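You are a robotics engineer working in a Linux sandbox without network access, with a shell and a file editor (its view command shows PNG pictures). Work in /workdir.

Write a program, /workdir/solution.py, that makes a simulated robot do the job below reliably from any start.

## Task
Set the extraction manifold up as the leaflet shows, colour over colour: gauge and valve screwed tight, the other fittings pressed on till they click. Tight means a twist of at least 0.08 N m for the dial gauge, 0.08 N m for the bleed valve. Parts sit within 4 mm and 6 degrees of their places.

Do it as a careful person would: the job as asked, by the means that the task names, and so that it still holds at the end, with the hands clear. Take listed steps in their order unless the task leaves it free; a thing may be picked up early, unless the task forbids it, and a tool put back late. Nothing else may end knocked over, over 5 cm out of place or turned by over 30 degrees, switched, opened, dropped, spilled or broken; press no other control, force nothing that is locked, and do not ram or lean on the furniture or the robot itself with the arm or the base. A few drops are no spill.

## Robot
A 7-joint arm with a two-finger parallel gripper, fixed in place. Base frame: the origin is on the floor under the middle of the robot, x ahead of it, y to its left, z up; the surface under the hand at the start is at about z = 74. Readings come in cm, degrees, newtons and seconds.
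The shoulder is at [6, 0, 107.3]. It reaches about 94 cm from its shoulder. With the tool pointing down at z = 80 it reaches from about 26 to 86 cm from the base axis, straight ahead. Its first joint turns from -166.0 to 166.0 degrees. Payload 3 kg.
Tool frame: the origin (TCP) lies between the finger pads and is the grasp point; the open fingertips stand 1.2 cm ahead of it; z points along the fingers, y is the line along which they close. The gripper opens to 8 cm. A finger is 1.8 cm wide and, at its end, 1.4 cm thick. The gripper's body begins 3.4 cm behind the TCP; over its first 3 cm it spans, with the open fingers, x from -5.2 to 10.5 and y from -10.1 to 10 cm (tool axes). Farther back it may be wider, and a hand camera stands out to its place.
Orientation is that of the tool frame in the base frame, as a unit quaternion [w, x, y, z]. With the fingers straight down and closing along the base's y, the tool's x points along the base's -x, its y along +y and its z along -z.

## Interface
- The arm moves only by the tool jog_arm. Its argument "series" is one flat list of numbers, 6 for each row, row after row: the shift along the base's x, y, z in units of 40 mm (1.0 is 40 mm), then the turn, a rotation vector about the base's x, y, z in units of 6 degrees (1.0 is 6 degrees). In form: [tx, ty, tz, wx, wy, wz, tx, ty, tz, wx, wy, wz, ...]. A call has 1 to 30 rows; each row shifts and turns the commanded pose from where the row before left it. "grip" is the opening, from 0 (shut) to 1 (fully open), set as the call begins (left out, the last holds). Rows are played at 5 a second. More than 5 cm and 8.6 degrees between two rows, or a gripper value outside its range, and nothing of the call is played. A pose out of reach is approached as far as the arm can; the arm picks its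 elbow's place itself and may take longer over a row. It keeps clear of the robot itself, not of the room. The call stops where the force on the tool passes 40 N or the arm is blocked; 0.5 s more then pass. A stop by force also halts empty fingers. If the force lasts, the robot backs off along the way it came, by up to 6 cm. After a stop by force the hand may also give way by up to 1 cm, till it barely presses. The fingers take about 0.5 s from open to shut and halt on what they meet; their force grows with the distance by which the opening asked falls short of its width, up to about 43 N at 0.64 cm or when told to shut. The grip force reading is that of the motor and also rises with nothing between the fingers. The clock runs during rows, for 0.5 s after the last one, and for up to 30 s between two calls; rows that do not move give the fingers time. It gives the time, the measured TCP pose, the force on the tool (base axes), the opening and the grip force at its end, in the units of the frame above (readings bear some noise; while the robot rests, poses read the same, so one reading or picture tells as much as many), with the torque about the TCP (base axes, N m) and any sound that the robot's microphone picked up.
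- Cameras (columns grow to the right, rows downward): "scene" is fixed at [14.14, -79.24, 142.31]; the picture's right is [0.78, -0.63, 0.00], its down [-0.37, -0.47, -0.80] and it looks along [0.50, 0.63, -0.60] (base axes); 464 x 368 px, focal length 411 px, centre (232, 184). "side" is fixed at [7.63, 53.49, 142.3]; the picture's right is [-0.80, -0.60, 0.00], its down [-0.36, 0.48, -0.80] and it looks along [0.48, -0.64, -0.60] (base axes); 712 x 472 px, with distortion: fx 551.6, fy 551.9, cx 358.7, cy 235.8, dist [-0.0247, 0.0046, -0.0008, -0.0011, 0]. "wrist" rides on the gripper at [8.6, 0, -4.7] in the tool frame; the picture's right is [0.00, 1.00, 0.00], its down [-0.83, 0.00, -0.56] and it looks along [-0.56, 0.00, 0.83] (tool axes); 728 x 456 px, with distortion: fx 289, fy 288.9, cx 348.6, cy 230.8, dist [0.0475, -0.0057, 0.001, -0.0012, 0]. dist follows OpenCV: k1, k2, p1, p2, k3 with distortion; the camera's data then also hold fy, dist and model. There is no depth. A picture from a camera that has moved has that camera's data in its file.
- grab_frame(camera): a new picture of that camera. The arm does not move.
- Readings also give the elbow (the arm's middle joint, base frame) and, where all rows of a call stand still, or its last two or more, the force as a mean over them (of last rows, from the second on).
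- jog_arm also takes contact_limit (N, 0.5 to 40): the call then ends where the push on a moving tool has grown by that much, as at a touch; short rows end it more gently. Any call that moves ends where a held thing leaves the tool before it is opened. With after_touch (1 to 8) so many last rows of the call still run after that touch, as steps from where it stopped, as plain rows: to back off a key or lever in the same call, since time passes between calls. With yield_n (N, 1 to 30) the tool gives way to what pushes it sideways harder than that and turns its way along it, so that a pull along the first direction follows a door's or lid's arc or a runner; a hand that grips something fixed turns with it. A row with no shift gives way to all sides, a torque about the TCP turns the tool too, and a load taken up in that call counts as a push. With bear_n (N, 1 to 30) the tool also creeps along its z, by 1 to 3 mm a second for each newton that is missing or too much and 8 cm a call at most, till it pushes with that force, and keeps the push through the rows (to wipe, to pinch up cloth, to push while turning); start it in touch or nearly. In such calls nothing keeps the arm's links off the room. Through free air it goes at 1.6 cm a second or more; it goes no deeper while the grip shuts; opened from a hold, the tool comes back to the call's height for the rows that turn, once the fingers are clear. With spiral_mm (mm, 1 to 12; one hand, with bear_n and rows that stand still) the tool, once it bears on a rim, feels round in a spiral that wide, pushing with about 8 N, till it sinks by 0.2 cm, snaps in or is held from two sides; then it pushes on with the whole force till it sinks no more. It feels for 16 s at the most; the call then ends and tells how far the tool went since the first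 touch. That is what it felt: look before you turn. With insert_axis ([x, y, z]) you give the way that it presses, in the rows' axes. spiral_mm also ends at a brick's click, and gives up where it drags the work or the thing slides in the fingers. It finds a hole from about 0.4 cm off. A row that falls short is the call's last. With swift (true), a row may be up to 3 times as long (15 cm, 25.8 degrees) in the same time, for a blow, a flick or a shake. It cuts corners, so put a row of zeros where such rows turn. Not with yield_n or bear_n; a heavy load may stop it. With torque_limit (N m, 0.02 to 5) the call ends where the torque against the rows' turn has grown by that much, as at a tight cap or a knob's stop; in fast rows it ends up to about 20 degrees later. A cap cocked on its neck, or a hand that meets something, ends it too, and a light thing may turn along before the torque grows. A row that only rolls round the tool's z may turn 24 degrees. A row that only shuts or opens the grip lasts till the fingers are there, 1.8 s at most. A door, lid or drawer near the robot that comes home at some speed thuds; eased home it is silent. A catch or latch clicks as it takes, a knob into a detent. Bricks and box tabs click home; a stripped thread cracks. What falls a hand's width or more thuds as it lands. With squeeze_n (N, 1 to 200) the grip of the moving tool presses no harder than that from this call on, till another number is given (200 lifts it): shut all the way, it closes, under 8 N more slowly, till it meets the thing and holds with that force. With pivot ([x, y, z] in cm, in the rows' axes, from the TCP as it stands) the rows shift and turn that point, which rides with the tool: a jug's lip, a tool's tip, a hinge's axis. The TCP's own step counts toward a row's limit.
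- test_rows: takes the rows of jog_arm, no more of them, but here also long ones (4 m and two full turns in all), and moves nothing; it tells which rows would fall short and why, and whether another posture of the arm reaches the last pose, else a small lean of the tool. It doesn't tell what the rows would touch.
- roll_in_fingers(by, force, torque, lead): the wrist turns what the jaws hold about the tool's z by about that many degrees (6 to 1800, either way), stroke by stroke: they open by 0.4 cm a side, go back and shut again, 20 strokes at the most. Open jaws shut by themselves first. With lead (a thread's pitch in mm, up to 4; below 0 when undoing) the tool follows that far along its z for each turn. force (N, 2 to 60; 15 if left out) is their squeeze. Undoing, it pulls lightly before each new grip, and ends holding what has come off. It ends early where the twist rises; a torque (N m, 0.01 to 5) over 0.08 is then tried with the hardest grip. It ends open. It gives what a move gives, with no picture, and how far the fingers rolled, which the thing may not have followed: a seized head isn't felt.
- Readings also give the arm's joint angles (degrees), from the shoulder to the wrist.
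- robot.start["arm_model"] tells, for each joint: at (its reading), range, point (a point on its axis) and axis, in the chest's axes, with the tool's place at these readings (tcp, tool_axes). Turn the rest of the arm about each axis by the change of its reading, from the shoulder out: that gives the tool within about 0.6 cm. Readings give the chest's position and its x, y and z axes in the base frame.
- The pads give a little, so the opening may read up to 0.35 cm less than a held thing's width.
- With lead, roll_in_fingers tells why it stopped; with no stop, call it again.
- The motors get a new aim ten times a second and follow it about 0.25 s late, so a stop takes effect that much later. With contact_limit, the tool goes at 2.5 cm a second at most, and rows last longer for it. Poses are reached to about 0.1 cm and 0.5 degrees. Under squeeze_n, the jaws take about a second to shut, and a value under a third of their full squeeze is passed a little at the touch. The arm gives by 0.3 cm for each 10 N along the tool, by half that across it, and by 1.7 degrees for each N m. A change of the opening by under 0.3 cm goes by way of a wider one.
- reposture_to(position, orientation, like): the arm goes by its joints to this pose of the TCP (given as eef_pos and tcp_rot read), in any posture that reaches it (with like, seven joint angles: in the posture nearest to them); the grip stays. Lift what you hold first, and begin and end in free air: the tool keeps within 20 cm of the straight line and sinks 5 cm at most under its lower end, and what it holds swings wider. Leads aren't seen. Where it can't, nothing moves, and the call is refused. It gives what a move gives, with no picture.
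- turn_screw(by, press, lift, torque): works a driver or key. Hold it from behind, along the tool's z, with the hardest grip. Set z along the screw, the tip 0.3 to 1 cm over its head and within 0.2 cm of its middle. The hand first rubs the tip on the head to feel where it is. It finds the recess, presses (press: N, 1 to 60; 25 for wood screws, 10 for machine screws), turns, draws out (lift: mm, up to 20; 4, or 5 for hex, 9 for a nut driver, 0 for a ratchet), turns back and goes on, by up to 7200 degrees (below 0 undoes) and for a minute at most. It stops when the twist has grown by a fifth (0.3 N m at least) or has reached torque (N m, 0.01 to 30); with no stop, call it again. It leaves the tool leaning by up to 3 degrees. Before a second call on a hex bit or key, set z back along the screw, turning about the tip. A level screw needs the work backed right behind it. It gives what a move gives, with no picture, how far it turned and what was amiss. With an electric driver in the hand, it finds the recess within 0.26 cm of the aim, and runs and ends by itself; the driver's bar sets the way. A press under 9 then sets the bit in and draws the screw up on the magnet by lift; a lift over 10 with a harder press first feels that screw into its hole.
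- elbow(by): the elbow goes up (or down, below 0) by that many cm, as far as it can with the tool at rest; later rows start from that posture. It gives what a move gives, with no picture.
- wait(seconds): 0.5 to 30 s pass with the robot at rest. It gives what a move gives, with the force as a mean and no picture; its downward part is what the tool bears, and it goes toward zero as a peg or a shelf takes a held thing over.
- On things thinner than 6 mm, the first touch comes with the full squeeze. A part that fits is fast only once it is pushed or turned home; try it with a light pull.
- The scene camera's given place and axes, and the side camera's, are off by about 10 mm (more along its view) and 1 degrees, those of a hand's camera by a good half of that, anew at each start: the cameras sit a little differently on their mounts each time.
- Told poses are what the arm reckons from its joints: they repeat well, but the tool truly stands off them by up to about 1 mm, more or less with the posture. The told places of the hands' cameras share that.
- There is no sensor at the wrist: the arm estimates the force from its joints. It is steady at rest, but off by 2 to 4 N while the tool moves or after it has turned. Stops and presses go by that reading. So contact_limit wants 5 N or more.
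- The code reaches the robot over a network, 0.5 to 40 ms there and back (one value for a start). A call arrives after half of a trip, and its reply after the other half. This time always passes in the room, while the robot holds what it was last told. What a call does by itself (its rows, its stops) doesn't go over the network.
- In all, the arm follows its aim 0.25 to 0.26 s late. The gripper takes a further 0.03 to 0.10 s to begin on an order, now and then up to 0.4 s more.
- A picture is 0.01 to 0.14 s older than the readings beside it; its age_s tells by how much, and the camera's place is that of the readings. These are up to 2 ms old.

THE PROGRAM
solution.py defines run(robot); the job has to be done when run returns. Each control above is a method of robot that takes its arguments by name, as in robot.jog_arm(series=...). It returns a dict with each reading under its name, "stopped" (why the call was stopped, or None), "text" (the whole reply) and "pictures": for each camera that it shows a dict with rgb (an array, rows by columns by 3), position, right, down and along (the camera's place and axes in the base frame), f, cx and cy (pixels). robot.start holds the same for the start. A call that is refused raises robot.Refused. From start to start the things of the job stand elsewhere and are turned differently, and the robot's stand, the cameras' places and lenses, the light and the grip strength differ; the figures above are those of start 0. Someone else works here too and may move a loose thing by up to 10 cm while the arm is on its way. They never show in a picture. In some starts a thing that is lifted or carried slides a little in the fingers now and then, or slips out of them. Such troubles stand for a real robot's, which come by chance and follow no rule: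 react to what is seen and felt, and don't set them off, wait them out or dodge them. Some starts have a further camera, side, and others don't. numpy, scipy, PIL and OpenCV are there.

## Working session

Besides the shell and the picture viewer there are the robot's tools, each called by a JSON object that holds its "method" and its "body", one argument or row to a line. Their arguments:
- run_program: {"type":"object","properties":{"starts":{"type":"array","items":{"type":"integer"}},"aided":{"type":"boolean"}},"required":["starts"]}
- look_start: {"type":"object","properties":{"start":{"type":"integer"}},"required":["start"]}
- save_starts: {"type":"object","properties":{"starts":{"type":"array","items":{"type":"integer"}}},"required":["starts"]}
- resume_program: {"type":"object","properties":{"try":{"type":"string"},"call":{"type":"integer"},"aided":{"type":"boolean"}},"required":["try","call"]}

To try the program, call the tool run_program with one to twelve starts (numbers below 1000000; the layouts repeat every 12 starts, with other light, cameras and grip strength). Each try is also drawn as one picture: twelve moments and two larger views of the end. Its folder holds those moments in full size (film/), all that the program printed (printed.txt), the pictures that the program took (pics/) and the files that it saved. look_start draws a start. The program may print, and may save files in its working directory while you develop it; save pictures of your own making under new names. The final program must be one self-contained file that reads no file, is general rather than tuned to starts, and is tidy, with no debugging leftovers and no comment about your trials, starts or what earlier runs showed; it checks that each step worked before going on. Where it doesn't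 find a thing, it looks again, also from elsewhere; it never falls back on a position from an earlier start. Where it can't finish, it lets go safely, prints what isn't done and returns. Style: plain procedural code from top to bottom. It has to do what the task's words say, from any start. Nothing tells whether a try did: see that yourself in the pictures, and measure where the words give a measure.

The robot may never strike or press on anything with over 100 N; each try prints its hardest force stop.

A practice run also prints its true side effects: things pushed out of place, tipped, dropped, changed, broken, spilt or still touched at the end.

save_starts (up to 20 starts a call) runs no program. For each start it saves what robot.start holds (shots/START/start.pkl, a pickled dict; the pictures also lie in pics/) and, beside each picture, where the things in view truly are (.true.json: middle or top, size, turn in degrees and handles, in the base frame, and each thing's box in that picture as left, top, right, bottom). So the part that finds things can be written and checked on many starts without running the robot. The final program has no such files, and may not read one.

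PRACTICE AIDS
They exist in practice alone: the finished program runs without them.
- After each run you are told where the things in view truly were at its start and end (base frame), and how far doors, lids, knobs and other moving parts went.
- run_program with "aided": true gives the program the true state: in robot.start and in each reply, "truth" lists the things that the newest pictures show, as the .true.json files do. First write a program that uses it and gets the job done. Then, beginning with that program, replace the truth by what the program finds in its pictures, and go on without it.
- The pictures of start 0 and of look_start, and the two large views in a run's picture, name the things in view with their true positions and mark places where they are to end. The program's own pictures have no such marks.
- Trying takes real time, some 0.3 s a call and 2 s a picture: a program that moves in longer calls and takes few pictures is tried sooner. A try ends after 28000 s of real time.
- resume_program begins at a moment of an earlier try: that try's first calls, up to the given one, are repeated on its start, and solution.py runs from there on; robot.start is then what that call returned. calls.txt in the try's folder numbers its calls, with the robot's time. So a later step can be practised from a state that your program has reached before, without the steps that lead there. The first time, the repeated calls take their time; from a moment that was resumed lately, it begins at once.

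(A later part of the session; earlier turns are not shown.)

View /workdir/o.png

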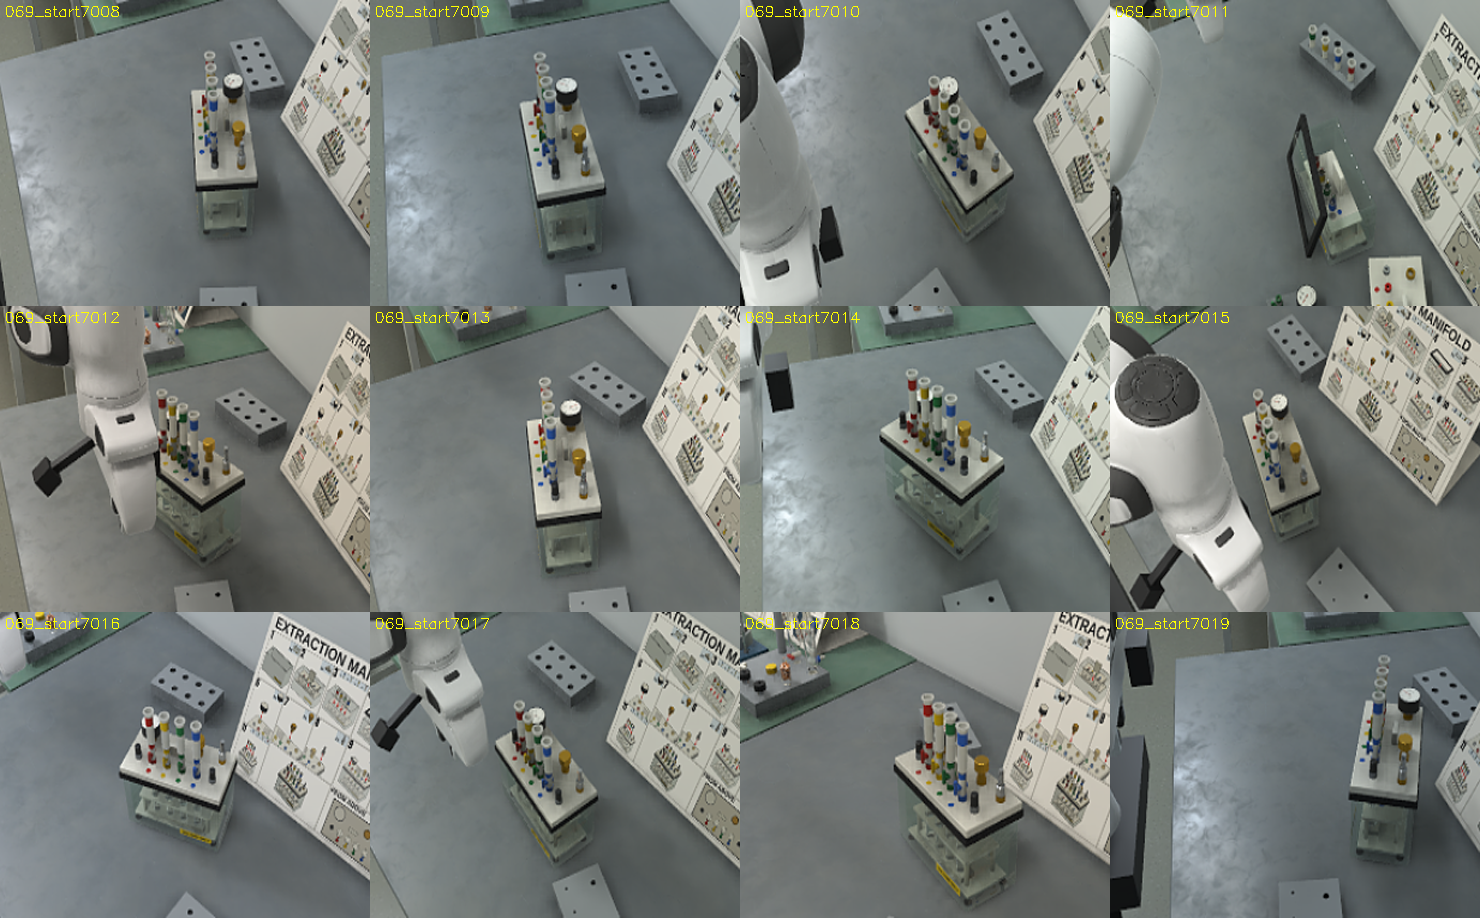

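View /workdir/runs/069_start7011/film.png

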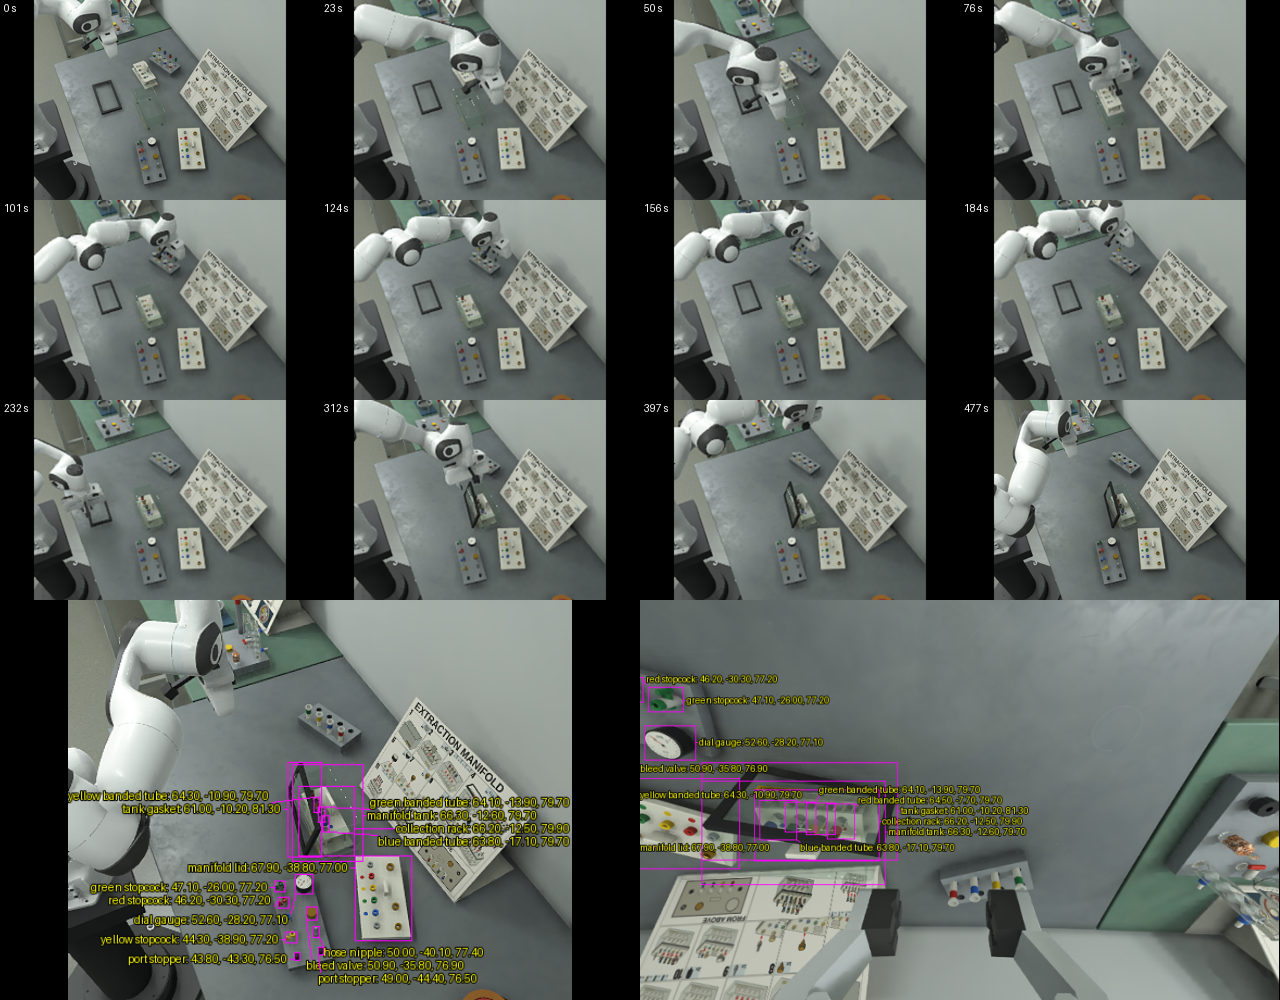

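```bash
cd /workdir && cat runs/069_start7011/calls.txt | cut -c1-220 | head -150; ls runs/069_start7011/pics | head -100
```

```text
1 2.6 s jog_arm
2 2.6 s grab_frame
3 6.4 s jog_arm
4 6.4 s grab_frame
5 9.8 s jog_arm
6 9.8 s grab_frame
7 12.4 s jog_arm
8 12.4 s grab_frame
9 15.2 s jog_arm
10 15.2 s grab_frame
11 17.6 s jog_arm
12 17.6 s grab_frame
13 19.9 s jog_arm
14 19.9 s grab_frame
15 22.9 s jog_arm
16 22.9 s grab_frame
17 32.9 s jog_arm
18 32.9 s grab_frame
19 43.6 s jog_arm
20 43.6 s grab_frame
21 50.1 s jog_arm
22 50.1 s grab_frame
23 58.5 s jog_arm
24 58.5 s grab_frame
25 61.3 s jog_arm
26 61.3 s grab_frame
27 63.0 s jog_arm
28 63.0 s grab_frame
29 64.3 s jog_arm
30 67.0 s jog_arm
31 68.1 s jog_arm
32 69.2 s jog_arm
33 69.2 s grab_frame
34 70.6 s jog_arm
35 73.3 s jog_arm
36 74.6 s jog_arm
37 74.6 s grab_frame
38 75.9 s jog_arm
39 77.2 s jog_arm
40 77.2 s grab_frame
41 83.2 s jog_arm
42 84.7 s jog_arm
43 86.0 s jog_arm
44 89.8 s jog_arm
45 89.8 s grab_frame
46 92.9 s jog_arm
47 92.9 s grab_frame
48 95.5 s jog_arm
49 95.5 s grab_frame
50 97.8 s jog_arm
51 100.5 s jog_arm
52 102.4 s jog_arm
53 103.5 s jog_arm
54 103.5 s grab_frame
55 104.7 s jog_arm
56 107.9 s jog_arm
57 107.9 s grab_frame
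58 111.6 s jog_arm
59 111.6 s grab_frame
60 112.9 s jog_arm
61 115.8 s jog_arm
62 116.7 s jog_arm
63 118.0 s jog_arm
64 118.0 s grab_frame
65 119.1 s jog_arm
66 121.7 s jog_arm
67 121.7 s grab_frame
68 124.1 s jog_arm
69 124.1 s grab_frame
70 126.1 s jog_arm
71 128.8 s jog_arm
72 130.2 s jog_arm
73 131.3 s jog_arm
74 131.3 s grab_frame
75 132.5 s jog_arm
76 135.9 s jog_arm
77 135.9 s grab_frame
78 139.7 s jog_arm
79 139.7 s grab_frame
80 140.9 s jog_arm
81 143.9 s jog_arm
82 144.8 s jog_arm
83 146.1 s jog_arm
84 146.1 s grab_frame
85 147.4 s jog_arm
86 150.5 s jog_arm
87 151.4 s jog_arm
88 151.4 s grab_frame
89 153.7 s jog_arm
90 153.7 s grab_frame
91 155.6 s jog_arm
92 158.3 s jog_arm
93 159.8 s jog_arm
94 160.9 s jog_arm
95 160.9 s grab_frame
96 162.1 s jog_arm
97 165.9 s jog_arm
98 165.9 s grab_frame
99 169.6 s jog_arm
100 169.6 s grab_frame
101 170.9 s jog_arm
102 173.8 s jog_arm
103 174.7 s jog_arm
104 176.0 s jog_arm
105 176.0 s grab_frame
106 177.3 s jog_arm
107 180.4 s jog_arm
108 180.4 s grab_frame
109 182.6 s jog_arm
110 182.6 s grab_frame
111 184.3 s jog_arm
112 187.1 s jog_arm
113 188.4 s jog_arm
114 189.5 s jog_arm
115 189.5 s grab_frame
116 190.7 s jog_arm
117 194.3 s jog_arm
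118 194.3 s grab_frame
119 198.0 s jog_arm
120 198.0 s grab_frame
121 199.3 s jog_arm
122 202.2 s jog_arm
123 203.1 s jog_arm
124 204.4 s jog_arm
125 204.4 s grab_frame
126 205.4 s jog_arm
127 208.7 s jog_arm
128 208.8 s grab_frame
129 211.2 s jog_arm
130 211.3 s grab_frame
131 215.7 s jog_arm
132 215.7 s grab_frame
133 220.3 s jog_arm
134 220.3 s grab_frame
135 226.0 s jog_arm
136 226.0 s grab_frame
137 227.8 s jog_arm
138 227.8 s grab_frame
139 232.1 s jog_arm
140 234.8 s jog_arm
141 235.9 s jog_arm
142 237.0 s jog_arm
143 237.0 s grab_frame
144 238.1 s jog_arm
145 238.9 s jog_arm
146 251.2 s jog_arm
147 252.5 s jog_arm
148 252.5 s grab_frame
149 253.7 s jog_arm
150 255.6 s jog_arm
000_scene.json
000_scene.png
000_side.json
000_side.png
000_wrist.json
000_wrist.png
002_wrist.json
002_wrist.png
005_wrist.json
005_wrist.png
007_wrist.json
007_wrist.png
010_wrist.json
010_wrist.png
012_wrist.json
012_wrist.png
015_wrist.json
015_wrist.png
017_wrist.json
017_wrist.png
020_wrist.json
020_wrist.png
023_wrist.json
023_wrist.png
026_wrist.json
026_wrist.png
029_wrist.json
029_wrist.png
032_wrist.json
032_wrist.png
034_wrist.json
034_wrist.png
036_wrist.json
036_wrist.png
042_wrist.json
042_wrist.png
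047_wrist.json
047_wrist.png
051_wrist.json
051_wrist.png
058_wrist.json
058_wrist.png
060_wrist.json
060_wrist.png
063_wrist.json
063_wrist.png
069_wrist.json
069_wrist.png
073_wrist.json
073_wrist.png
075_wrist.json
075_wrist.png
081_wrist.json
081_wrist.png
084_wrist.json
084_wrist.png
087_wrist.json
087_wrist.png
093_wrist.json
093_wrist.png
096_wrist.json
096_wrist.png
099_wrist.json
099_wrist.png
104_wrist.json
104_wrist.png
109_wrist.json
109_wrist.png
111_wrist.json
111_wrist.png
117_wrist.json
117_wrist.png
121_wrist.json
121_wrist.png
123_wrist.json
123_wrist.png
129_wrist.json
129_wrist.png
132_wrist.json
132_wrist.png
134_wrist.json
134_wrist.png
140_wrist.json
140_wrist.png
144_wrist.json
144_wrist.png
146_wrist.json
146_wrist.png
151_wrist.json
151_wrist.png
155_wrist.json
155_wrist.png
157_wrist.json
157_wrist.png
159_wrist.json
159_wrist.png
162_wrist.json
162_wrist.png
164_wrist.json
164_wrist.png
```

```bash
cd /workdir && sed -n 135,215p runs/069_start7011/calls.txt | tr '\n' ';'; ls runs/069_start7011/pics | grep png | tail -50 | tr '\n' ' '; ls src; wc -l src/*
```

```text
135 226.0 s jog_arm;136 226.0 s grab_frame;137 227.8 s jog_arm;138 227.8 s grab_frame;139 232.1 s jog_arm;140 234.8 s jog_arm;141 235.9 s jog_arm;142 237.0 s jog_arm;143 237.0 s grab_frame;144 238.1 s jog_arm;145 238.9 s jog_arm;146 251.2 s jog_arm;147 252.5 s jog_arm;148 252.5 s grab_frame;149 253.7 s jog_arm;150 255.6 s jog_arm;151 257.3 s jog_arm;152 258.2 s jog_arm;153 260.8 s jog_arm;154 262.3 s jog_arm;155 263.6 s jog_arm;156 266.9 s jog_arm;157 266.9 s grab_frame;158 270.8 s jog_arm;159 270.8 s grab_frame;160 274.4 s jog_arm;161 277.7 s reposture_to;162 279.8 s jog_arm;163 279.8 s grab_frame;164 281.4 s jog_arm;165 281.4 s grab_frame;166 285.0 s jog_arm;167 285.0 s grab_frame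;168 312.0 s jog_arm;169 312.0 s grab_frame;170 313.8 s jog_arm;171 313.8 s grab_frame;172 317.4 s jog_arm;173 317.4 s grab_frame;174 340.0 s jog_arm;175 340.0 s grab_frame;176 341.7 s jog_arm;177 341.7 s grab_frame;178 346.2 s jog_arm;179 346.2 s grab_frame;180 368.3 s jog_arm;181 368.3 s grab_frame;182 370.0 s jog_arm;183 370.0 s grab_frame;184 373.5 s jog_arm;185 373.5 s grab_frame;186 396.8 s jog_arm;187 396.8 s grab_frame;188 400.4 s jog_arm;189 400.4 s grab_frame;190 403.1 s jog_arm;191 403.1 s grab_frame;192 405.9 s jog_arm;193 405.9 s grab_frame;194 408.9 s jog_arm;195 408.9 s grab_frame;196 411.1 s jog_arm;197 411.1 s grab_frame;198 413.4 s jog_arm;199 413.4 s grab_frame;200 416.9 s jog_arm;201 416.9 s grab_frame;202 423.5 s jog_arm;203 423.5 s grab_frame;204 448.9 s jog_arm;205 449.6 s jog_arm;206 449.6 s grab_frame;207 450.5 s jog_arm;208 451.4 s jog_arm;209 452.3 s jog_arm;210 453.6 s jog_arm;211 460.1 s jog_arm;212 460.8 s jog_arm;213 461.5 s jog_arm;214 463.2 s jog_arm;215 463.3 s grab_frame;087_wrist.png 093_wrist.png 096_wrist.png 099_wrist.png 104_wrist.png 109_wrist.png 111_wrist.png 117_wrist.png 121_wrist.png 123_wrist.png 129_wrist.png 132_wrist.png 134_wrist.png 140_wrist.png 144_wrist.png 146_wrist.png 151_wrist.png 155_wrist.png 157_wrist.png 159_wrist.png 162_wrist.png 164_wrist.png 166_wrist.png 172_wrist.png 178_wrist.png 188_wrist.png 190_wrist.png 194_wrist.png 197_wrist.png 199_wrist.png 202_wrist.png 204_wrist.png 206_wrist.png 209_wrist.png 211_wrist.png 213_wrist.png 216_wrist.png 218_wrist.png 220_wrist.png 223_wrist.png 225_wrist.png 227_wrist.png 229_wrist.png 231_wrist.png 233_wrist.png 235_wrist.png 237_wrist.png 240_wrist.png 244_wrist.png 253_wrist.png a_head.py
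b_models.py
c_geom.py
d_fit.py
e_search.py
f_arm.py
g_look.py
g_stray.py
h_job.py
   15 src/a_head.py
   86 src/b_models.py
  115 src/c_geom.py
  215 src/d_fit.py
   98 src/e_search.py
  187 src/f_arm.py
  201 src/g_look.py
  311 src/g_stray.py
  696 src/h_job.py
 1924 total
```

```bash
cd /workdir && grep -n "^def " solution.py | cut -c1-110
```

```text
27:def box(x, y, z0, z1, length, width, paint, fit=1):
32:def rod(x, y, z0, z1, diameter, paint, fit=1):
36:def spot(x, y, z, diameter, paint, fit=1):
40:def frame(z0, z1, length, width, bar, paint, fit=1):
86:def stopcock(colour):
92:def tube(colour):
97:def cartridge(colour):
107:def turn(axis, degrees):
111:def pose(p=(0, 0, 0), rot=np.eye(3)):
117:def flat_pose(x, y, z, yaw=0.0):
121:def raised(m, height):
125:def spun(m, degrees):
129:def step_pose(six):
133:def difference(a, b):
139:def close(a, b, distance, angle):
144:def inverse(m):
148:def apply(m, points):
152:def yaw_of(m):
156:def tilt_of(m):
160:def wrap(degrees):
164:def project(view, points):
176:def sample(image, pixels):
186:def make_view(picture, tool, opening):
198:def camera_of(view):
202:def tool_of(view):
206:def pixels_of(view, points):
210:def rays_of(view, pixels):
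219:def make_thing(name, solids, where=None, slack=None):
228:def slack_about(m, slack):
235:def corners_of(thing):
241:def fingers_in(view):
251:def cast(things, eye, rays):
280:def outline(solids, eye, spacing):
314:def visible_edges(view, thing, scene):
350:def search_edges(edges, reach):
373:def edge_errors(edges):
385:def fit(things, views, scene=(), reaches=(8, 5, 3, 2), calibrate=False):
423:def support_of(edges):
437:def ramp(values, low, high):
441:def likeness(view, paint):
462:def spread(points, count):
471:def marks_of(things):
489:def uncovered(view, things, paints=set(PAINTS) - {"glass"}):
499:def search(view, marks, level, area, yaws, mask, most=3):
544:def note(reply):
554:def rows_between(a, b, pace):
561:def move(*targets, pace=4.0, **options):
582:def set_fingers(opening, squeeze=200):
586:def hand_pose(point, yaw=0, lean=0):
592:def heading(tool):
598:def wrist_of(tool):
604:def overreach(tool):
609:def within_reach(tool):
616:def block(x, y, z, step):
625:def finger_points(opening):
633:def gap(points, things):
647:def others(*left_out):
651:def clearance(points, part):
656:def room_at(tool, opening, part):
667:def aloft(tool):
677:def above_all(tool):
681:def approach(target, **options):
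686:def travel(target, **options):
704:def untwist():
726:def look():
734:def look_from(tool, **options):
739:def look_down_from(tool, **options):
744:def riders(thing):
750:def base_of(thing):
754:def put(thing, where):
762:def contents(thing):
767:def solids_of(thing):
780:def colour_share(part, view, where):
787:def sort_by_colour(thing, view, where):
799:def fitted(thing, view, where, slack=None, reaches=(10, 6, 4, 3, 2)):
806:def seen(thing, view, slack=None, least=BORNE_OUT):
814:def area_in(view):
821:def candidates(thing, view):
834:def spotted(thing, view):
853:def views_round(point):
859:def search_bench(thing):
866:def stays(thing, view):
874:def aimed_at(point, yaw, lean, distance):
880:def calibrated(lid):
902:def survey(lid):
926:def bare(part, where, slack=ASTRAY):
935:def skin_of(part):
945:def marked_middle(part):
952:def behind(part, view, rays):
959:def mark_likeness(part, view, paint):
970:def stray_marks(part, view, last):
999:def patch_of(part, view, point):
1016:def agreement(thing, patches):
1026:def marked_by(part, where, patch):
1033:def fills_outline(part, view, where):
1041:def centred(part, where, patches):
1053:def unrest(part, where):
1062:def turnings(part, tilt):
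1074:def likeliest(part, views, points):
1102:def lever_pose(part, view, spins, slides=(0,)):
1119:def viewpoints(part, point):
1136:def identified(part, views, marks):
1150:def inspected(part, point, last):
1166:def lying_poses(part, view):
1179:def found_lying(part, views):
1197:def leads(part, last, near, views):
1211:def find_stray(part):
1231:def add(name, solids, marks=(), base=None, slot=(0, 0, 0)):
1239:def holds_at(point, width, yaws, leans=(0, 7, 14, 21), firm=True):
1245:def edge_holds(x, y, z, width):
1253:def make_step(part, way, holder, seat, depth, grasps, play, neck=None, ends=None, squeeze=200):
1263:def leaflet_steps():
1320:def upright(thing, point):
1325:def stands(step):
1329:def rest_of(step):
1335:def seat_of(step, spin=0):
1339:def slant(grasp):
1344:def slanted(grasp):
1348:def sidelong(step, grasp):
1353:def askew(step, grasp):
1361:def shortfall(step, grasp):
1366:def best_spin(step, grasp, width):
1377:def reaching_down(step, point, yaw, lean):
1384:def level_grasp(step, tool, width, firm):
1394:def neck_grasps(step):
1402:def makeshift_grasps(step):
1415:def merit_of(step, grasp):
1425:def merit_at_end(step, grasp):
1435:def best_grasp(step):
1451:def hand_room(step, grasp):
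1460:def still_there(step, view, close_up):
1483:def short_of(step, grasp, distance):
1492:def hover_over(step):
1510:def close_on(step, grasp):
1536:def pick(step, grasp):
1547:def check_hold(step, view):
1577:def landmark_of(step):
1582:def bring(step):
1601:def sink(step, seat, force, beyond):
1610:def feel_in(step, seat, force, beyond):
1627:def let_go(step, base):
1634:def lower(step, seat):
1647:def tipped(seat, corner, outward, height, tilts):
1653:def hook_over(step, seat):
1667:def hook_in(step, seat):
1682:def drop_in(step, seat):
1687:def press(step, seat):
1697:def screw(step, seat):
1713:def set_in(step, seat):
1720:def set_down(step, tool, base=None):
1726:def misses_near(step, point):
1730:def free_spot(step):
1755:def righting_spot(step):
1775:def lay_down(step):
1786:def slide_tank(lid, distance):
1805:def make_room(step):
1814:def slide_back(lid):
1823:def in_place(step, seat):
1834:def sight_seat(step):
1843:def attempt(step):
1875:def mount(step):
1900:def withdraw(step, rest):
1910:def run(robot):
```

```bash
cd /workdir && cat src/h_job.py
```

```text
# ---------------------------------------------------------------- the steps of the leaflet

def add(name, solids, marks=(), base=None, slot=(0, 0, 0)):
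    """marks: the paints by which a part is found if it goes astray; base, slot: where it stands at first."""
    thing = make_thing(name, solids, None, IN_SLOT if base else ON_BENCH)
    thing.marks, thing.base, thing.slot = marks, base, pose(slot)
    world.things.append(thing)
    return thing


def holds_at(point, width, yaws, leans=(0, 7, 14, 21), firm=True):
    """Grasps on an upright part that is so thick between the fingers, the plainest first.
    A grasp that is not firm serves only to take the part out of a tight spot."""
    return [Record(pose=hand_pose(point, yaw, lean), width=width, firm=firm) for lean in leans for yaw in yaws]


def edge_holds(x, y, z, width):
    """Grasps across the four edges of a plate, for a big part that has fallen on its side."""
    edges = [flat_pose(0, 0, z, way) @ pose((0, -out, 0), turn("x", 90))
             for way, out in ((0, y), (180, y), (90, x), (270, x))]
    return [Record(pose=edge @ hand_pose((0, 0, 0), yaw), width=width, firm=False)
            for edge in edges for yaw in (90, -90)]


def make_step(part, way, holder, seat, depth, grasps, play, neck=None, ends=None, squeeze=200):
    """seat: the part's place in its holder's frame; depth: how far it goes in on the way there.
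    play: by how much the fingers open wider than the part, to take it and to let it go.
    neck: how far from its tip a small part is taken when it lies.
    ends, for a round part: the ways that the hand may be turned on the holder."""
    return Record(part=part, way=way, holder=holder, seat=pose(seat), depth=depth, grasps=grasps, play=play,
                  neck=neck, ends=ends, squeeze=squeeze, point=grasps[0].pose[:3, 3], big=part.big,
                  lever=part.name.endswith("stopcock"), home=None, misses=[], stuck=False)


def leaflet_steps():
    """Lists the things on the bench, and what is to be done with them in the leaflet's order."""
    lid, rack, gasket = add("lid", LID, ["green"]), add("rack", RACK, ["green"]), add("gasket", GASKET, ["black"])
    tank, tray, stand, leaflet = add("tank", TANK), add("tray", TRAY), add("stand", STAND), add("leaflet", LEAFLET)
    leaflet.lean = pose(rot=turn("x", -LEAFLET_LEAN))
    leaflet.slack = slack_about(leaflet.lean, (1, 1, 0.2, 1, 0.2, 4))
    any_way, outward, across, along = (0, 90, -90, 45, -45), (0, 20, -20, 40, -40), (90, -90), (0, 180)

    grasps = holds_at((0, 1.35, 8.7), 0.99, across, (0,))
    for width, yaws in (4.35, along), (0.99, across):
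        grasps += holds_at((0, 1.35, 8.7), width, yaws, (0, -15, -30, -45, 25), False)
    grasps += holds_at((0, 1.35, 8.7), 4.35, along, (-70,), False) + holds_at((0, 1.35, 8.7), 4.35, (0,), (-90,), False)
    grasps += edge_holds(7.5, 3.1, 2.3, 4.65)
    steps = [make_step(rack, lower, tank, (0, 0, 1.0), 10.4, grasps, (2.4, 1.4))]
    for colour, x in zip(("red", "green", "blue", "yellow"), (-6.6, -2.2, 2.2, 6.6)):
        part = add(f"{colour} tube", tube(colour), [colour], stand, (x, 2.4, 0.6))
        steps.append(make_step(part, drop_in, rack, (ROW_X[colour], ROW_Y, 0.35), 4.3,
                               holds_at((0, 0, 8.2), 1.56, outward), (1.25, 0.35), 7.9, (0,), squeeze=20))
    grasps = [grasp for x in (2.5, 1.0, -0.5) for grasp in holds_at((x, -5.0, 1.8), 1.21, across, (0,))]
    for x, y, yaws in (0, 5, across), (0, -5, across), (10.25, 0, along), (-10.25, 0, along):
        grasps += holds_at((x, y, 1.8), 1.21, yaws, (0, -25), False)
    steps.append(make_step(gasket, hook_over, tank, (0, 0, 10.8), 0.6, grasps, (2.2, 1.2)))
    grasps = holds_at((-0.15, 0.98, 5.35), 0.99, across, (0,))
    grasps += holds_at((-1.1, 1.0, 5.35), 3.15, along, (0, -15, -30, 15), False) + edge_holds(9.7, 4.4, 3.2, 2.4)
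    steps.append(make_step(lid, hook_in, gasket, LID_SEAT, 2.65, grasps, (0.7, 0.6)))
    gauge = add("gauge", GAUGE, ["black", "white"], tray, (-7.8, 2.7, 1.2))
    steps.append(make_step(gauge, screw, lid, (-7.2, 2.8, 3.8), 0.8, holds_at((0, 0, 3.1), 4.05, any_way, (0,)),
                           (1.45, 1.45), 2.9, outward, squeeze=30))
    valve = add("valve", VALVE, ["brass"], tray, (0, 2.7, 1.2))
    steps.append(make_step(valve, screw, lid, (3.4, 2.8, 3.8), 0.8, holds_at((0, 0, 3.5), 2.31, any_way, (0,)),
                           (1.3, 1.3), 2.9, outward, squeeze=30))
    nipple = add("nipple", NIPPLE, ["brass"], tray, (4.4, 2.7, 1.2))
    nipple.slack = (0.04, 0.04, 0.03, 0.3, 0.3, 1)
    steps.append(make_step(nipple, press, lid, (8.4, 2.8, 3.9), 0.7, holds_at((0, 0, 2.9), 1.34, any_way),
                           (1.45, 0.85), 2.6, any_way))
    for name, y, x in (("left stopper", -2.7, -8.0), ("right stopper", 2.7, 8.0)):
        steps.append(make_step(add(name, STOPPER, ["black"], tray, (8.8, y, 1.3)), press, lid, (x, ROW_Y, 3.9), 0.7,
                               holds_at((0, 0, 2.15), 1.12, any_way), (1.7, 0.8), 2.05, any_way))
    for colour, x in zip(COLOURS, (-8.8, -4.4, 0, 4.4)):
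        part = add(f"{colour} stopcock", stopcock(colour), [colour], tray, (x, -2.7, 1.3))
        part.slack = (0.3, 0.3, 0.05, 1, 1, 1)
        grasps = holds_at((0, -0.42, 3.0), 2.25, across) + holds_at((0, -0.42, 3.3), 2.25, across, (0,))
        grasps += holds_at((0, 0, 3.6), 1.13, along, (0, 7))
        steps.append(make_step(part, press, lid, (ROW_X[colour], ROW_Y, 3.9), 0.7, grasps, (1.25, 0.43), 2.9))
    for colour, x in zip(COLOURS, (-6.6, -2.2, 2.2, 6.6)):
        part = add(f"{colour} cartridge", cartridge(colour), [colour], stand, (x, -2.4, 0.6))
        steps.append(make_step(part, press, lid, (ROW_X[colour], ROW_Y, 7.2), 0.7, holds_at((0, 0, 5.6), 1.45, outward),
                               (1.85, 1.55), 5.2, across))
    return steps


# ---------------------------------------------------------------- choosing a grasp

ALL_ROUND = sorted(range(-165, 181, 15), key=abs)
LEANS = (-40, -35, -25, -15, 0, 15, 22)


def upright(thing, point):
    """The thing's pose, set upright about one of its points."""
    return flat_pose(*apply(thing.pose, point), yaw_of(thing.pose)) @ pose(np.negative(point))


def stands(step):
    return step.big or tilt_of(step.part.pose) < 30


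def rest_of(step):
    """The part's pose where it rests. A slight tilt is the picture's own error."""
    slight = tilt_of(step.part.pose) < (4 if step.part.astray else 8)
    return upright(step.part, step.point) if slight else step.part.pose


def seat_of(step, spin=0):
    return spun(upright(step.holder, step.seat[:3, 3]) @ step.seat, spin)


def slant(grasp):
    """The angle between the fingers and the part's axis."""
    return 180 - tilt_of(grasp)


def slanted(grasp):
    return slant(grasp) > 27


def sidelong(step, grasp):
    """Tells whether the grasp is one for a big part that lies on its side."""
    return step.big and slant(grasp) > 50


def askew(step, grasp):
    """Tells whether the part must be taken anew before it is made fast: a screw is turned about the fingers'
    axis, and a lever points the right way only if the fingers have squared it."""
    if step.lever:
        return slanted(grasp) or min(abs(grasp[:2, 1])) > 0.1
    return step.way is screw and slant(grasp) > 3


def shortfall(step, grasp):
    """How far above its seat a tube is let go: the hand has no room to go deeper."""
    return 0 if step.way is not drop_in else 2.2 if slanted(grasp) else 0.45


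def best_spin(step, grasp, width):
    """The turn of the part in its seat that leaves the hand enough room, or else the most, and that room."""
    yaw = np.degrees(np.arctan2(-grasp[1, 1], -grasp[0, 1]))
    ends = ALL_ROUND if slanted(grasp) and not step.big else step.ends
    spins = [end - yaw for end in ends] if ends else [0]
    tools = [raised(seat_of(step, spin) @ grasp, shortfall(step, grasp)) for spin in spins]
    rooms = [min(0.3, room_at(tool, width + step.play[1], step.part)) for tool in tools]
    best = int(np.argmax(rooms - 0.1 * np.linspace(0, 1, len(rooms))))
    return spins[best], rooms[best]


def reaching_down(step, point, yaw, lean):
    """A tool pose at a point of a fallen part, whose fingers close level: across the part at yaw 0."""
    along = step.part.pose[:3, 0 if tilt_of(step.part.pose) > 160 else 2]
    rot = turn("z", np.degrees(np.arctan2(along[1], along[0])) + yaw) @ turn("y", -lean) @ DOWN
    return pose(apply(step.part.pose, point), rot)


def level_grasp(step, tool, width, firm):
    """The grasp at this tool pose, raised till the fingertips are clear of what the part lies on."""
    tips = apply(tool, finger_points(width + step.play[0]))
    spare = max(tool[2, 3], apply(step.part.pose, (0, 0, step.neck / 2))[2]) - 0.3 - tips[:, 2].min()
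    lift = 0
    for _ in range(3):
        lift = min(spare, lift + max(0, 0.11 - clearance(tips + (0, 0, lift), step.part)))
    return Record(pose=inverse(step.part.pose) @ raised(tool, lift), width=width, firm=firm)


def neck_grasps(step):
    """Grasps across a fallen part's neck. Those that point most nearly along the part come first."""
    yaws = range(0, 360, 30 if tilt_of(step.part.pose) > 160 and not step.lever else 180)
    tools = [reaching_down(step, (*step.point[:2], step.neck), yaw, lean) for yaw in yaws for lean in LEANS]
    return sorted((level_grasp(step, tool, step.grasps[0].width, True) for tool in tools),
                  key=lambda grasp: slant(grasp.pose))


def makeshift_grasps(step):
    """Grasps anywhere on a fallen part and at any angle, good enough to lift it out of a tight spot."""
    skin = skin_of(step.part)
    for yaw, lean, share, aside in product(sorted(range(0, 360, 20), key=lambda yaw: -abs(np.cos(np.radians(yaw)))),
                                           (0, -12, -30, 20), (0.6, 0.95, 0.3), (0, 0.55, -0.55)):
        tool = reaching_down(step, (0, 0, share * skin[:, 2].max()), yaw, lean) @ pose((aside, 0, 0))
        points = apply(inverse(tool) @ step.part.pose, skin)
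        between = points[(abs(points[:, 0]) < 1.0) & (points[:, 2] < 1.2), 1]
        if len(between) and 0.9 < np.ptp(between) < 8 - step.play[0]:
            tool = tool @ pose((0, (between.min() + between.max()) / 2, 0))
            yield level_grasp(step, tool, np.ptp(between), False)


def merit_of(step, grasp):
    """The room that the grasp leaves where the part rests. A grasp that has missed before counts less."""
    tool = rest_of(step) @ grasp.pose
    room = room_at(tool, grasp.width + step.play[0], step.part)
    misses = sum(close(tool, miss, 0.6, 4) for miss in step.misses)
    if sidelong(step, grasp.pose):
        room = min(room, (52 - slant(tool)) / 10)
    return (min(0.3, room) if stands(step) else 3 * min(0.08, room)) - 0.5 * misses


def merit_at_end(step, grasp):
    """The room that the grasp leaves where it takes the part. A grasp that calls for a second one counts less."""
    if sidelong(step, grasp.pose):
        return 0
    if not grasp.firm:
        room = room_at(step.home @ grasp.pose, grasp.width + step.play[1], step.part)
        return min(0.3, room) - (5 if close(step.home, step.part.pose, 1, 5) else 0.5)
    return max(-0.5, best_spin(step, grasp.pose, grasp.width)[1] if slant(grasp.pose) < 78 else -1)


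def best_grasp(step):
    """The plainest grasp that leaves enough room at both ends of the way, or else the one that leaves most."""
    best, most, roomiest = None, -np.inf, -np.inf
    for rank, grasp in enumerate(step.grasps if stands(step) else neck_grasps(step)):
        merit = merit_of(step, grasp)
        if merit - 0.015 * rank + 0.3 > most:
            total = merit - 0.015 * rank + merit_at_end(step, grasp)
            if total > most:
                best, most, roomiest = grasp, total, merit
    for grasp in [] if stands(step) or roomiest > 0 else makeshift_grasps(step):
        best, roomiest = max((best, roomiest), (grasp, merit_of(step, grasp)), key=lambda entry: entry[1])
        if roomiest > 0.2:
            break
    return best


def hand_room(step, grasp):
    return clearance(apply(rest_of(step) @ grasp.pose, HAND), step.part)


# ---------------------------------------------------------------- picking a part up

HOVER = 4.5


def still_there(step, view, close_up):
    """Finds the part anew. Tells whether it is still where it was. Only a close picture shows that a part is
    missing from its slot: from afar, steel is faint against the tray."""
    part, before = step.part, step.part.pose
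    if step.big and not part.astray:
        return stays(part, view)
    if part.base:
        sort_by_colour(part.base, view, part.base.pose)
        if not seen(part.base, view):
            spotted(part.base, view)
    if (seen(part, view, None if part.base else ASTRAY, FAINT if part.base else 0.3)
            or part.astray and fills_outline(part, view, part.pose)):
        if step.lever and stands(step):
            twist = difference(part.pose, lever_pose(part, view, ALL_ROUND))[5]
            part.pose = spun(part.pose, twist * (abs(twist) > 8))
    elif part.base and not stays(part.base, view):
        return False
    elif close_up:
        find_stray(part)
        return False
    return close(before, part.pose, 0.8, 8)


def short_of(step, grasp, distance):
    """The tool pose so far short of the grasp: along the part's axis, or above a small part that lies,
    or along the fingers for a big one."""
    rest = rest_of(step)
    if sidelong(step, grasp.pose):
        return rest @ grasp.pose @ pose((0, 0, -distance))
    return pose(distance * rest[:3, 2] if stands(step) else (0, 0, distance)) @ rest @ grasp.pose


def hover_over(step):
    """Brings the open fingers just above the part, and returns the grasp to take it with."""
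    part = step.part
    for _ in range(5):
        grasp = best_grasp(step)
        if len(step.misses) > 1 and hand_room(step, grasp) < -0.2:
            step.stuck = True
            raise Trouble(f"there is no room for the hand at the {part.name}")
        target, grip = rest_of(step) @ grasp.pose, (grasp.width + step.play[0]) / 8
        step.misses.append(target)
        there = ((part.astray or still_there(step, look_down_from(target, grip=grip), False))
                 and still_there(step, look_from(short_of(step, grasp, HOVER), grip=grip), True))
        step.misses.pop()
        if there:
            return grasp if stands(step) else best_grasp(step)
    raise Trouble(f"the {part.name} does not stay in one place")


def close_on(step, grasp):
    """Shuts the fingers on the part, and returns the grasp as it has come out."""
    part, target = step.part, rest_of(step) @ grasp.pose
    step.misses.append(target)
    travel(short_of(step, grasp, HOVER - 1))
    touched = move(target, pace=0.35, contact_limit=10)
    if touched and arm.pose[2, 3] > target[2, 3] + 0.2 or not close(arm.pose, target, 0.35, 2):
        raise Trouble(f"the fingers did not get round the {part.name}")
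< truncated lines 290-365 >
...ised(seat_of(step, spin) @ inverse(arm.hold), step.depth + 1.2))
        check_hold(step, view)
        if step.big or aslant or stays(landmark_of(step), view):
            return seat_of(step, spin)
        arrived = False
    raise Trouble(f"the {step.holder.name} does not stay in one place")


def sink(step, seat, force, beyond):
    """Lowers the part toward its seat till it meets something. Returns how far above the seat it is then."""
    target = seat @ inverse(arm.hold)
    if not close(arm.aim, raised(target, step.depth + 0.4), 0.06, 0.5):
        travel(raised(target, step.depth + 0.4))
    move(raised(target, -beyond), pace=0.4 if step.depth > 2 else 0.2, contact_limit=force)
    return arm.held.pose[2, 3] - seat[2, 3]


def feel_in(step, seat, force, beyond):
    """Lowers the part into the opening. Where it meets the rim, it tries beside that point, chiefly in the
    direction in which a part can slide between the fingers."""
    axes = 0.25 * turn("z", yaw_of(seat @ inverse(arm.hold)))
    inside = 0.53 if step.way is screw else min(step.depth - 0.22, 0.75 + max(0, -beyond))
    shifts = [(0, 0), (1, 0), (-1, 0), (0, 0.8), (0, -0.8), (2, 0), (-2, 0), *np.multiply(CORNERS, (1, 0.8))]
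    seats, heights = [pose(axes @ (x, y, 0)) @ seat for x, y in shifts], []
    for guess in seats:
        heights.append(sink(step, guess, force, beyond))
        if heights[-1] < inside or "snap" in arm.told:
            return
    lowest = int(np.argmin(heights))
    if heights[lowest] > min(inside + 0.25, max(heights) - 0.15):
        raise Trouble(f"the {step.part.name} does not go into its place")
    sink(step, seats[lowest], force, beyond)


def let_go(step, base):
    part, arm.held = arm.held, None
    part.base = base
    set_fingers(arm.width + step.play[1])
    move(arm.aim @ pose((0, 0, -HOVER)) if sidelong(step, inverse(arm.hold)) else raised(arm.aim, HOVER), pace=1.5)


def lower(step, seat):
    """If an end of the rack meets the rim, the rack swivels in the fingers with little force.
    So a picture has to show that it is inside before it goes all the way down."""
    hold, height = arm.hold, sink(step, seat, 10, 0.7 - step.depth)
    check_hold(step, look())
    if height > step.depth - 0.45 or abs(difference(hold, arm.hold)[4]) > 1.8:
        raise Trouble("the rack has met the rim of the tank")
    move(raised(seat, -0.25) @ inverse(hold), pace=0.4, contact_limit=15)
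    if arm.held.pose[2, 3] - seat[2, 3] > 0.75:
        raise Trouble("the rack does not go down into the tank")
    let_go(step, step.holder)


def tipped(seat, corner, outward, height, tilts):
    """The tool pose that holds the part tipped down toward its front right corner."""
    tilt = pose(corner, turn("y", tilts[0]) @ turn("x", tilts[1])) @ pose(np.negative(corner))
    return seat @ pose((outward[0], -outward[1], height)) @ tilt @ inverse(arm.hold)


def hook_over(step, seat):
    """The gasket's lip has only 1 mm to spare round the tank, so it is hooked over one corner first,
    drawn up against the two walls there, and then laid flat."""
    corner = (10.6, -5.35, 0)
    travel(tipped(seat, corner, (0.4, 0.4), 1.2, (1.5, 3)))
    for outward, height, tilts in ((0.4, 0.15, (1.5, 3)), (-0.25, 0.15, (1.5, 3)), (-0.25, 0.25, (0, 0))):
        move(tipped(seat, corner, (outward, outward), height, tilts), pace=0.2, contact_limit=12)
    middle = arm.held.pose @ pose((0.12, -0.12, 0)) @ inverse(arm.hold)
    move(middle, raised(middle, -0.4), pace=0.1, contact_limit=8)
    if arm.held.pose[2, 3] - seat[2, 3] > 0.4:
        raise Trouble("the gasket does not go over the rim")
    let_go(step, step.holder)


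def hook_in(step, seat):
    """The lid's legs have as little to spare inside the tank. One leg goes in and is drawn to the end wall,
    then the second; both are drawn to the front wall, and then the other two clear the back."""
    corner = (8.9, -3.65, 0)
    travel(tipped(seat, corner, (-0.35, -0.35), 3.2, (3.5, 9)))
    for outward, tilts in (((-0.35, -0.35), (3.5, 9)), ((0.17, -0.35), (3.5, 9)), ((0.17, -0.35), (0, 9)),
                           ((0.05, 0.25), (0, 9)), ((0.05, 0.3), (0, 0))):
        move(tipped(seat, corner, outward, 1.7, tilts), pace=0.2, contact_limit=14)
    move(tipped(seat, corner, (0, 0.1), 1.0, (0, 0)), pace=0.2, contact_limit=14)
    move(tipped(seat, corner, (0, 0.1), -0.25, (0, 0)), pace=0.3, contact_limit=15)
    if arm.held.pose[2, 3] - seat[2, 3] > 0.4:
        raise Trouble("the lid does not go into the tank")
    let_go(step, step.holder)


def drop_in(step, seat):
    feel_in(step, seat, 13, -shortfall(step, inverse(arm.hold)))
    let_go(step, step.holder)


def press(step, seat):
    feel_in(step, seat, 14, 0.5)
    if "snap" not in arm.told:
        move(raised(arm.pose, -1.0), pace=0.15, contact_limit=25)
    if "snap" not in arm.told:
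        raise Trouble(f"the {step.part.name} did not click")
    move(raised(arm.pose, 0.03))
    let_go(step, step.holder)


def screw(step, seat):
    feel_in(step, seat, 8, 0.0)
    part, arm.held = arm.held, None
    part.base, part.pose = step.holder, seat
    for _ in range(4):
        if "rose to the torque" not in arm.told and arm.opening > 1:
            note(arm.robot.roll_in_fingers(by=1800, force=15, torque=0.12, lead=1.0))
    arm.aim = arm.pose
    move(raised(arm.aim, HOVER), pace=1.5)
    if "rose to the torque" not in arm.told:
        step.stuck = in_place(step, seat)
        raise Trouble(f"the {part.name} does not get tight")


# ---------------------------------------------------------------- taking a part anew

def set_in(step, seat):
    """Stands the part loosely in its place, from where it can be taken with a better grasp."""
    feel_in(step, seat, 7, -0.38 if step.lever else 0)
    let_go(step, None)
    step.part.pose, step.part.astray = raised(seat_of(step) if step.ends else seat, 0.2), True


def set_down(step, tool, base=None):
    travel(raised(tool, 3))
    move(tool, pace=0.4, contact_limit=8)
    let_go(step, base)


def misses_near(step, point):
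    return sum(np.linalg.norm(point[:2] - miss[:2, 3]) < 10 for miss in step.misses)


def free_spot(step):
    """The tool pose that lays a small part on the freest spot of the bench, as flat as the hand allows and with
    its top away from the robot."""
    spots = block((44, 64), (-40, 24), (world.level + 2,) * 2, 4)
    rooms = [min(17, gap(p[None], others(step.part))) - 4 * misses_near(step, p) for p in spots]
    spot = spots[np.argmax(rooms - np.hypot(spots[:, 0] - 50, spots[:, 1] + 8) / 30)]
    choices = []
    for yaw in range(0, 360, 30):
        for lean in range(-45, 46, 5):
            tool = pose(spot, turn("z", yaw) @ turn("y", -lean) @ DOWN)
            where = tool @ arm.hold
            ends = [apply(where, (x, y, z))[2] - radius * np.sin(np.radians(tilt_of(where)))
                    for _, x, y, z0, z1, radius, *_ in step.part.solids for z in (z0, z1)]
            touch = world.level - min(ends)
            hand = np.r_[apply(tool, HAND)[:, 2] - 0.85, apply(tool, finger_points(arm.width))[:, 2] - 0.1]
            lift = max(touch, world.level - hand.min())
            cost = abs(tilt_of(where) - 90) / 15 + lift - touch + abs(np.arctan2(where[1, 2], where[0, 2])) / 2
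            choices.append((cost, raised(tool, lift)))
    tools = (tool for _, tool in sorted(choices, key=lambda choice: choice[0]))
    tool = next((tool for tool in tools if room_at(tool, arm.width + step.play[1], step.part) > 0), None)
    if tool is None:
        raise Trouble(f"there is no room to lay the {step.part.name} down")
    return tool


def righting_spot(step):
    """The tool pose that sets a big part on one edge at a free spot, so nearly upright that it tips onto its feet."""
    grasp, (length, width) = inverse(arm.hold), step.part.solids[:, 5:7].max(0)
    axis = np.cross((0, 0, 1), grasp[:3, 2])
    tilted = step_pose(np.r_[0, 0, 0, (slant(grasp) - 47) * axis / np.linalg.norm(axis)])
    tilted = raised(tilted, -apply(tilted, skin_of(step.part))[:, 2].min())
    footprint = block((-length, length), (-width, width), (1, 1), 2)

    def merit(place):
        tool = place @ tilted @ grasp
        if abs(tool[:2, 2] @ tool[:2, 3]) > 0.4 * np.hypot(*tool[:2, 3]):  # the wrist leans best to the side
            return -np.inf
        room = room_at(tool, arm.width + step.play[1], step.part)
        awkward = abs(place[0, 3] - 56) / 20 + abs(wrap(yaw_of(place) + 120)) / 120 + 2 * misses_near(step, tool[:3, 3])
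        return 5 * min(0.3, room) + min(5, gap(apply(place, footprint), others(step.part))) - awkward

    spots = block((44, 72), (-40, 24), (world.level,) * 2, 4)
    return max((flat_pose(*spot, yaw) for spot in spots for yaw in range(0, 360, 30)), key=merit) @ tilted @ grasp


def lay_down(step):
    grasp = inverse(arm.hold)
    tool = righting_spot(step) if sidelong(step, grasp) else step.home @ grasp if step.big else free_spot(step)
    step.misses.append(tool)
    set_down(step, tool)
    step.misses.pop()
    find_stray(step.part)


# ---------------------------------------------------------------- making room beside the tank

def slide_tank(lid, distance):
    """Slides the closed tank along its length by the lid's handle, as far as the way is free."""
    tank, body = base_of(lid), block((-11, 11), (-5.7, 5.7), (1, 15), 1.5)
    handle = make_step(lid, None, lid.base, LID_SEAT, 0, holds_at((0, 0.98, 6.2), 0.99, (90, -90), (0,)), (0.7, 0.7))
    if hand_room(handle, best_grasp(handle)) < 0.3:
        return
    grasp, before = hover_over(handle), rest_of(handle)
    shifts = [pose(share * distance * before[:3, 0]) for share in (1, 0.75, 0.5)]
    free = [shift for shift in shifts if gap(apply(shift @ tank.pose, body), others(tank, *riders(tank))) > 0.7]
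    if free:
        close_on(handle, grasp)
        move(free[0] @ arm.aim, pace=0.4, contact_limit=30)
        set_fingers(grasp.width + handle.play[1])
        move(raised(arm.aim, HOVER), pace=1.5)
        put(tank, free[0] @ tank.pose)
        search_bench(lid)
        world.slid += difference(before, lid.pose)[0]


def make_room(step):
    """Slides the tank away from a fitting that has fallen too close to its end for the hand to get at it."""
    for _ in range(2):
        x, y, _ = apply(inverse(step.holder.pose), apply(step.part.pose, step.point))
        if not (10.7 < abs(x) < 22 and abs(y) < 14 and abs(world.slid) < 12) or hand_room(step, best_grasp(step)) > 0.6:
            return
        slide_tank(step.holder, -8 * np.sign(x))


def slide_back(lid):
    try:
        slide_tank(lid, -world.slid)
    except Trouble as trouble:
        print(f"Trouble: {trouble}.")


# ---------------------------------------------------------------- the whole job

def in_place(step, seat):
    """Tells whether a picture shows the part in its seat."""
    part = step.part
    part.pose, part.astray = seat, False
    from_afar = step.big or slanted(inverse(arm.hold))
    view = look_from(raised(seat_of(step) @ hand_pose(step.point), 10)) if from_afar else look()
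    slack = (0.3, 0.3, 0.3, 2, 2, 2) if step.big else (0.05, 0.05, 0.4, 1, 1, 3)
    shown = seen(part, view, slack, BORNE_OUT if step.big else FAINT)
    return (shown or step.way is drop_in and colour_share(part, view, seat) > 0.6) and close(seat, part.pose, 0.45, 5)


def sight_seat(step):
    """Looks at a big part's seat while the hand is still empty."""
    for _ in range(4):
        above = flat_pose(*step.holder.pose[:2, 3], world.level, yaw_of(step.holder.pose)) @ hand_pose((0, -5, 25), 90)
        if stays(landmark_of(step), look_down_from(above, grip=1)):
            return
    raise Trouble(f"the {step.holder.name} does not stay in one place")


def attempt(step):
    """Takes the part to its place, or to where it can be grasped better. Tells whether the step is done."""
    if arm.held is None:
        if step.part.near is not None:
            find_stray(step.part)
        hides_seat = step.part.astray and np.linalg.norm(step.part.pose[:2, 3] - step.holder.pose[:2, 3]) < 18
        if step.big and not hides_seat:
            sight_seat(step)
        if step.part.astray and step.holder.name == "lid":
            make_room(step)
        grasp, seat, where = hover_over(step), seat_of(step), step.part.pose
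        if step.big and close(seat, where, 0.25, 1.2):
            return True
        if step.way is drop_in and close(spun(seat, yaw_of(inverse(seat) @ where)), where, 0.4, 5):
            return True
        pick(step, grasp)
    grasp = inverse(arm.hold)
    if not arm.firm or slant(grasp) > 78 or slant(grasp) > 60 and best_spin(step, grasp, arm.width)[1] < 0:
        lay_down(step)
        return False
    seat = bring(step)
    if step.lever:  # it cannot be turned any more once it has clicked
        check_hold(step, look_from(raised(seat, step.depth + 0.4) @ inverse(arm.hold)))
    if askew(step, inverse(arm.hold)):
        set_in(step, seat)
        return False
    step.way(step, seat)
    if not in_place(step, seat):
        raise Trouble(f"the {step.part.name} is not seen in its place")
    return True


def mount(step):
    part, failures, step.home = step.part, 0, step.part.pose
    for _ in range(12):
        arm.told, done = "", False
        try:
            done = attempt(step)
        except Trouble as trouble:
            print(f"Trouble: {trouble}.")
            failures = failures + 1 if arm.held else 0
            if failures >= (2 if step.big else 3):  # it may not sit in the fingers as it seems to
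                failures, arm.firm = 0, False
        if not done and ("snap" in arm.told or "rose to the torque" in arm.told):  # pulling would lift the lid
            if arm.held:
                let_go(step, step.holder)
            part.pose, done = seat_of(step), True
        if done:
            part.base, part.astray = step.holder, False
            return
        if step.stuck:
            break
        if part.base is step.holder:
            part.base, part.astray = None, True
    raise Trouble(f"the {part.name} could not be put in its place")


def withdraw(step, rest):
    """Puts back what the hand still holds, and takes the hand clear of everything."""
    try:
        if arm.held:
            set_down(step, arm.source[1] @ inverse(arm.hold), arm.source[0])
        travel(above_all(rest))
    except (Trouble, arm.robot.Refused) as trouble:
        print(f"The hand may not be clear: {trouble}.")


def run(robot):
    arm.robot = robot
    note(robot.start)
    rest = arm.aim = arm.pose
    steps, done = leaflet_steps(), 0
    try:
        survey(world.things[0])
        for step in steps:
            mount(step)
            done += 1
            if abs(world.slid) > 2:
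                slide_back(step.holder)
    except (Trouble, robot.Refused) as trouble:
        print(f"Stopped: {trouble}. Not done: {', '.join(step.part.name for step in steps[done:])}.")
    withdraw(steps[min(done, len(steps) - 1)], rest)
```

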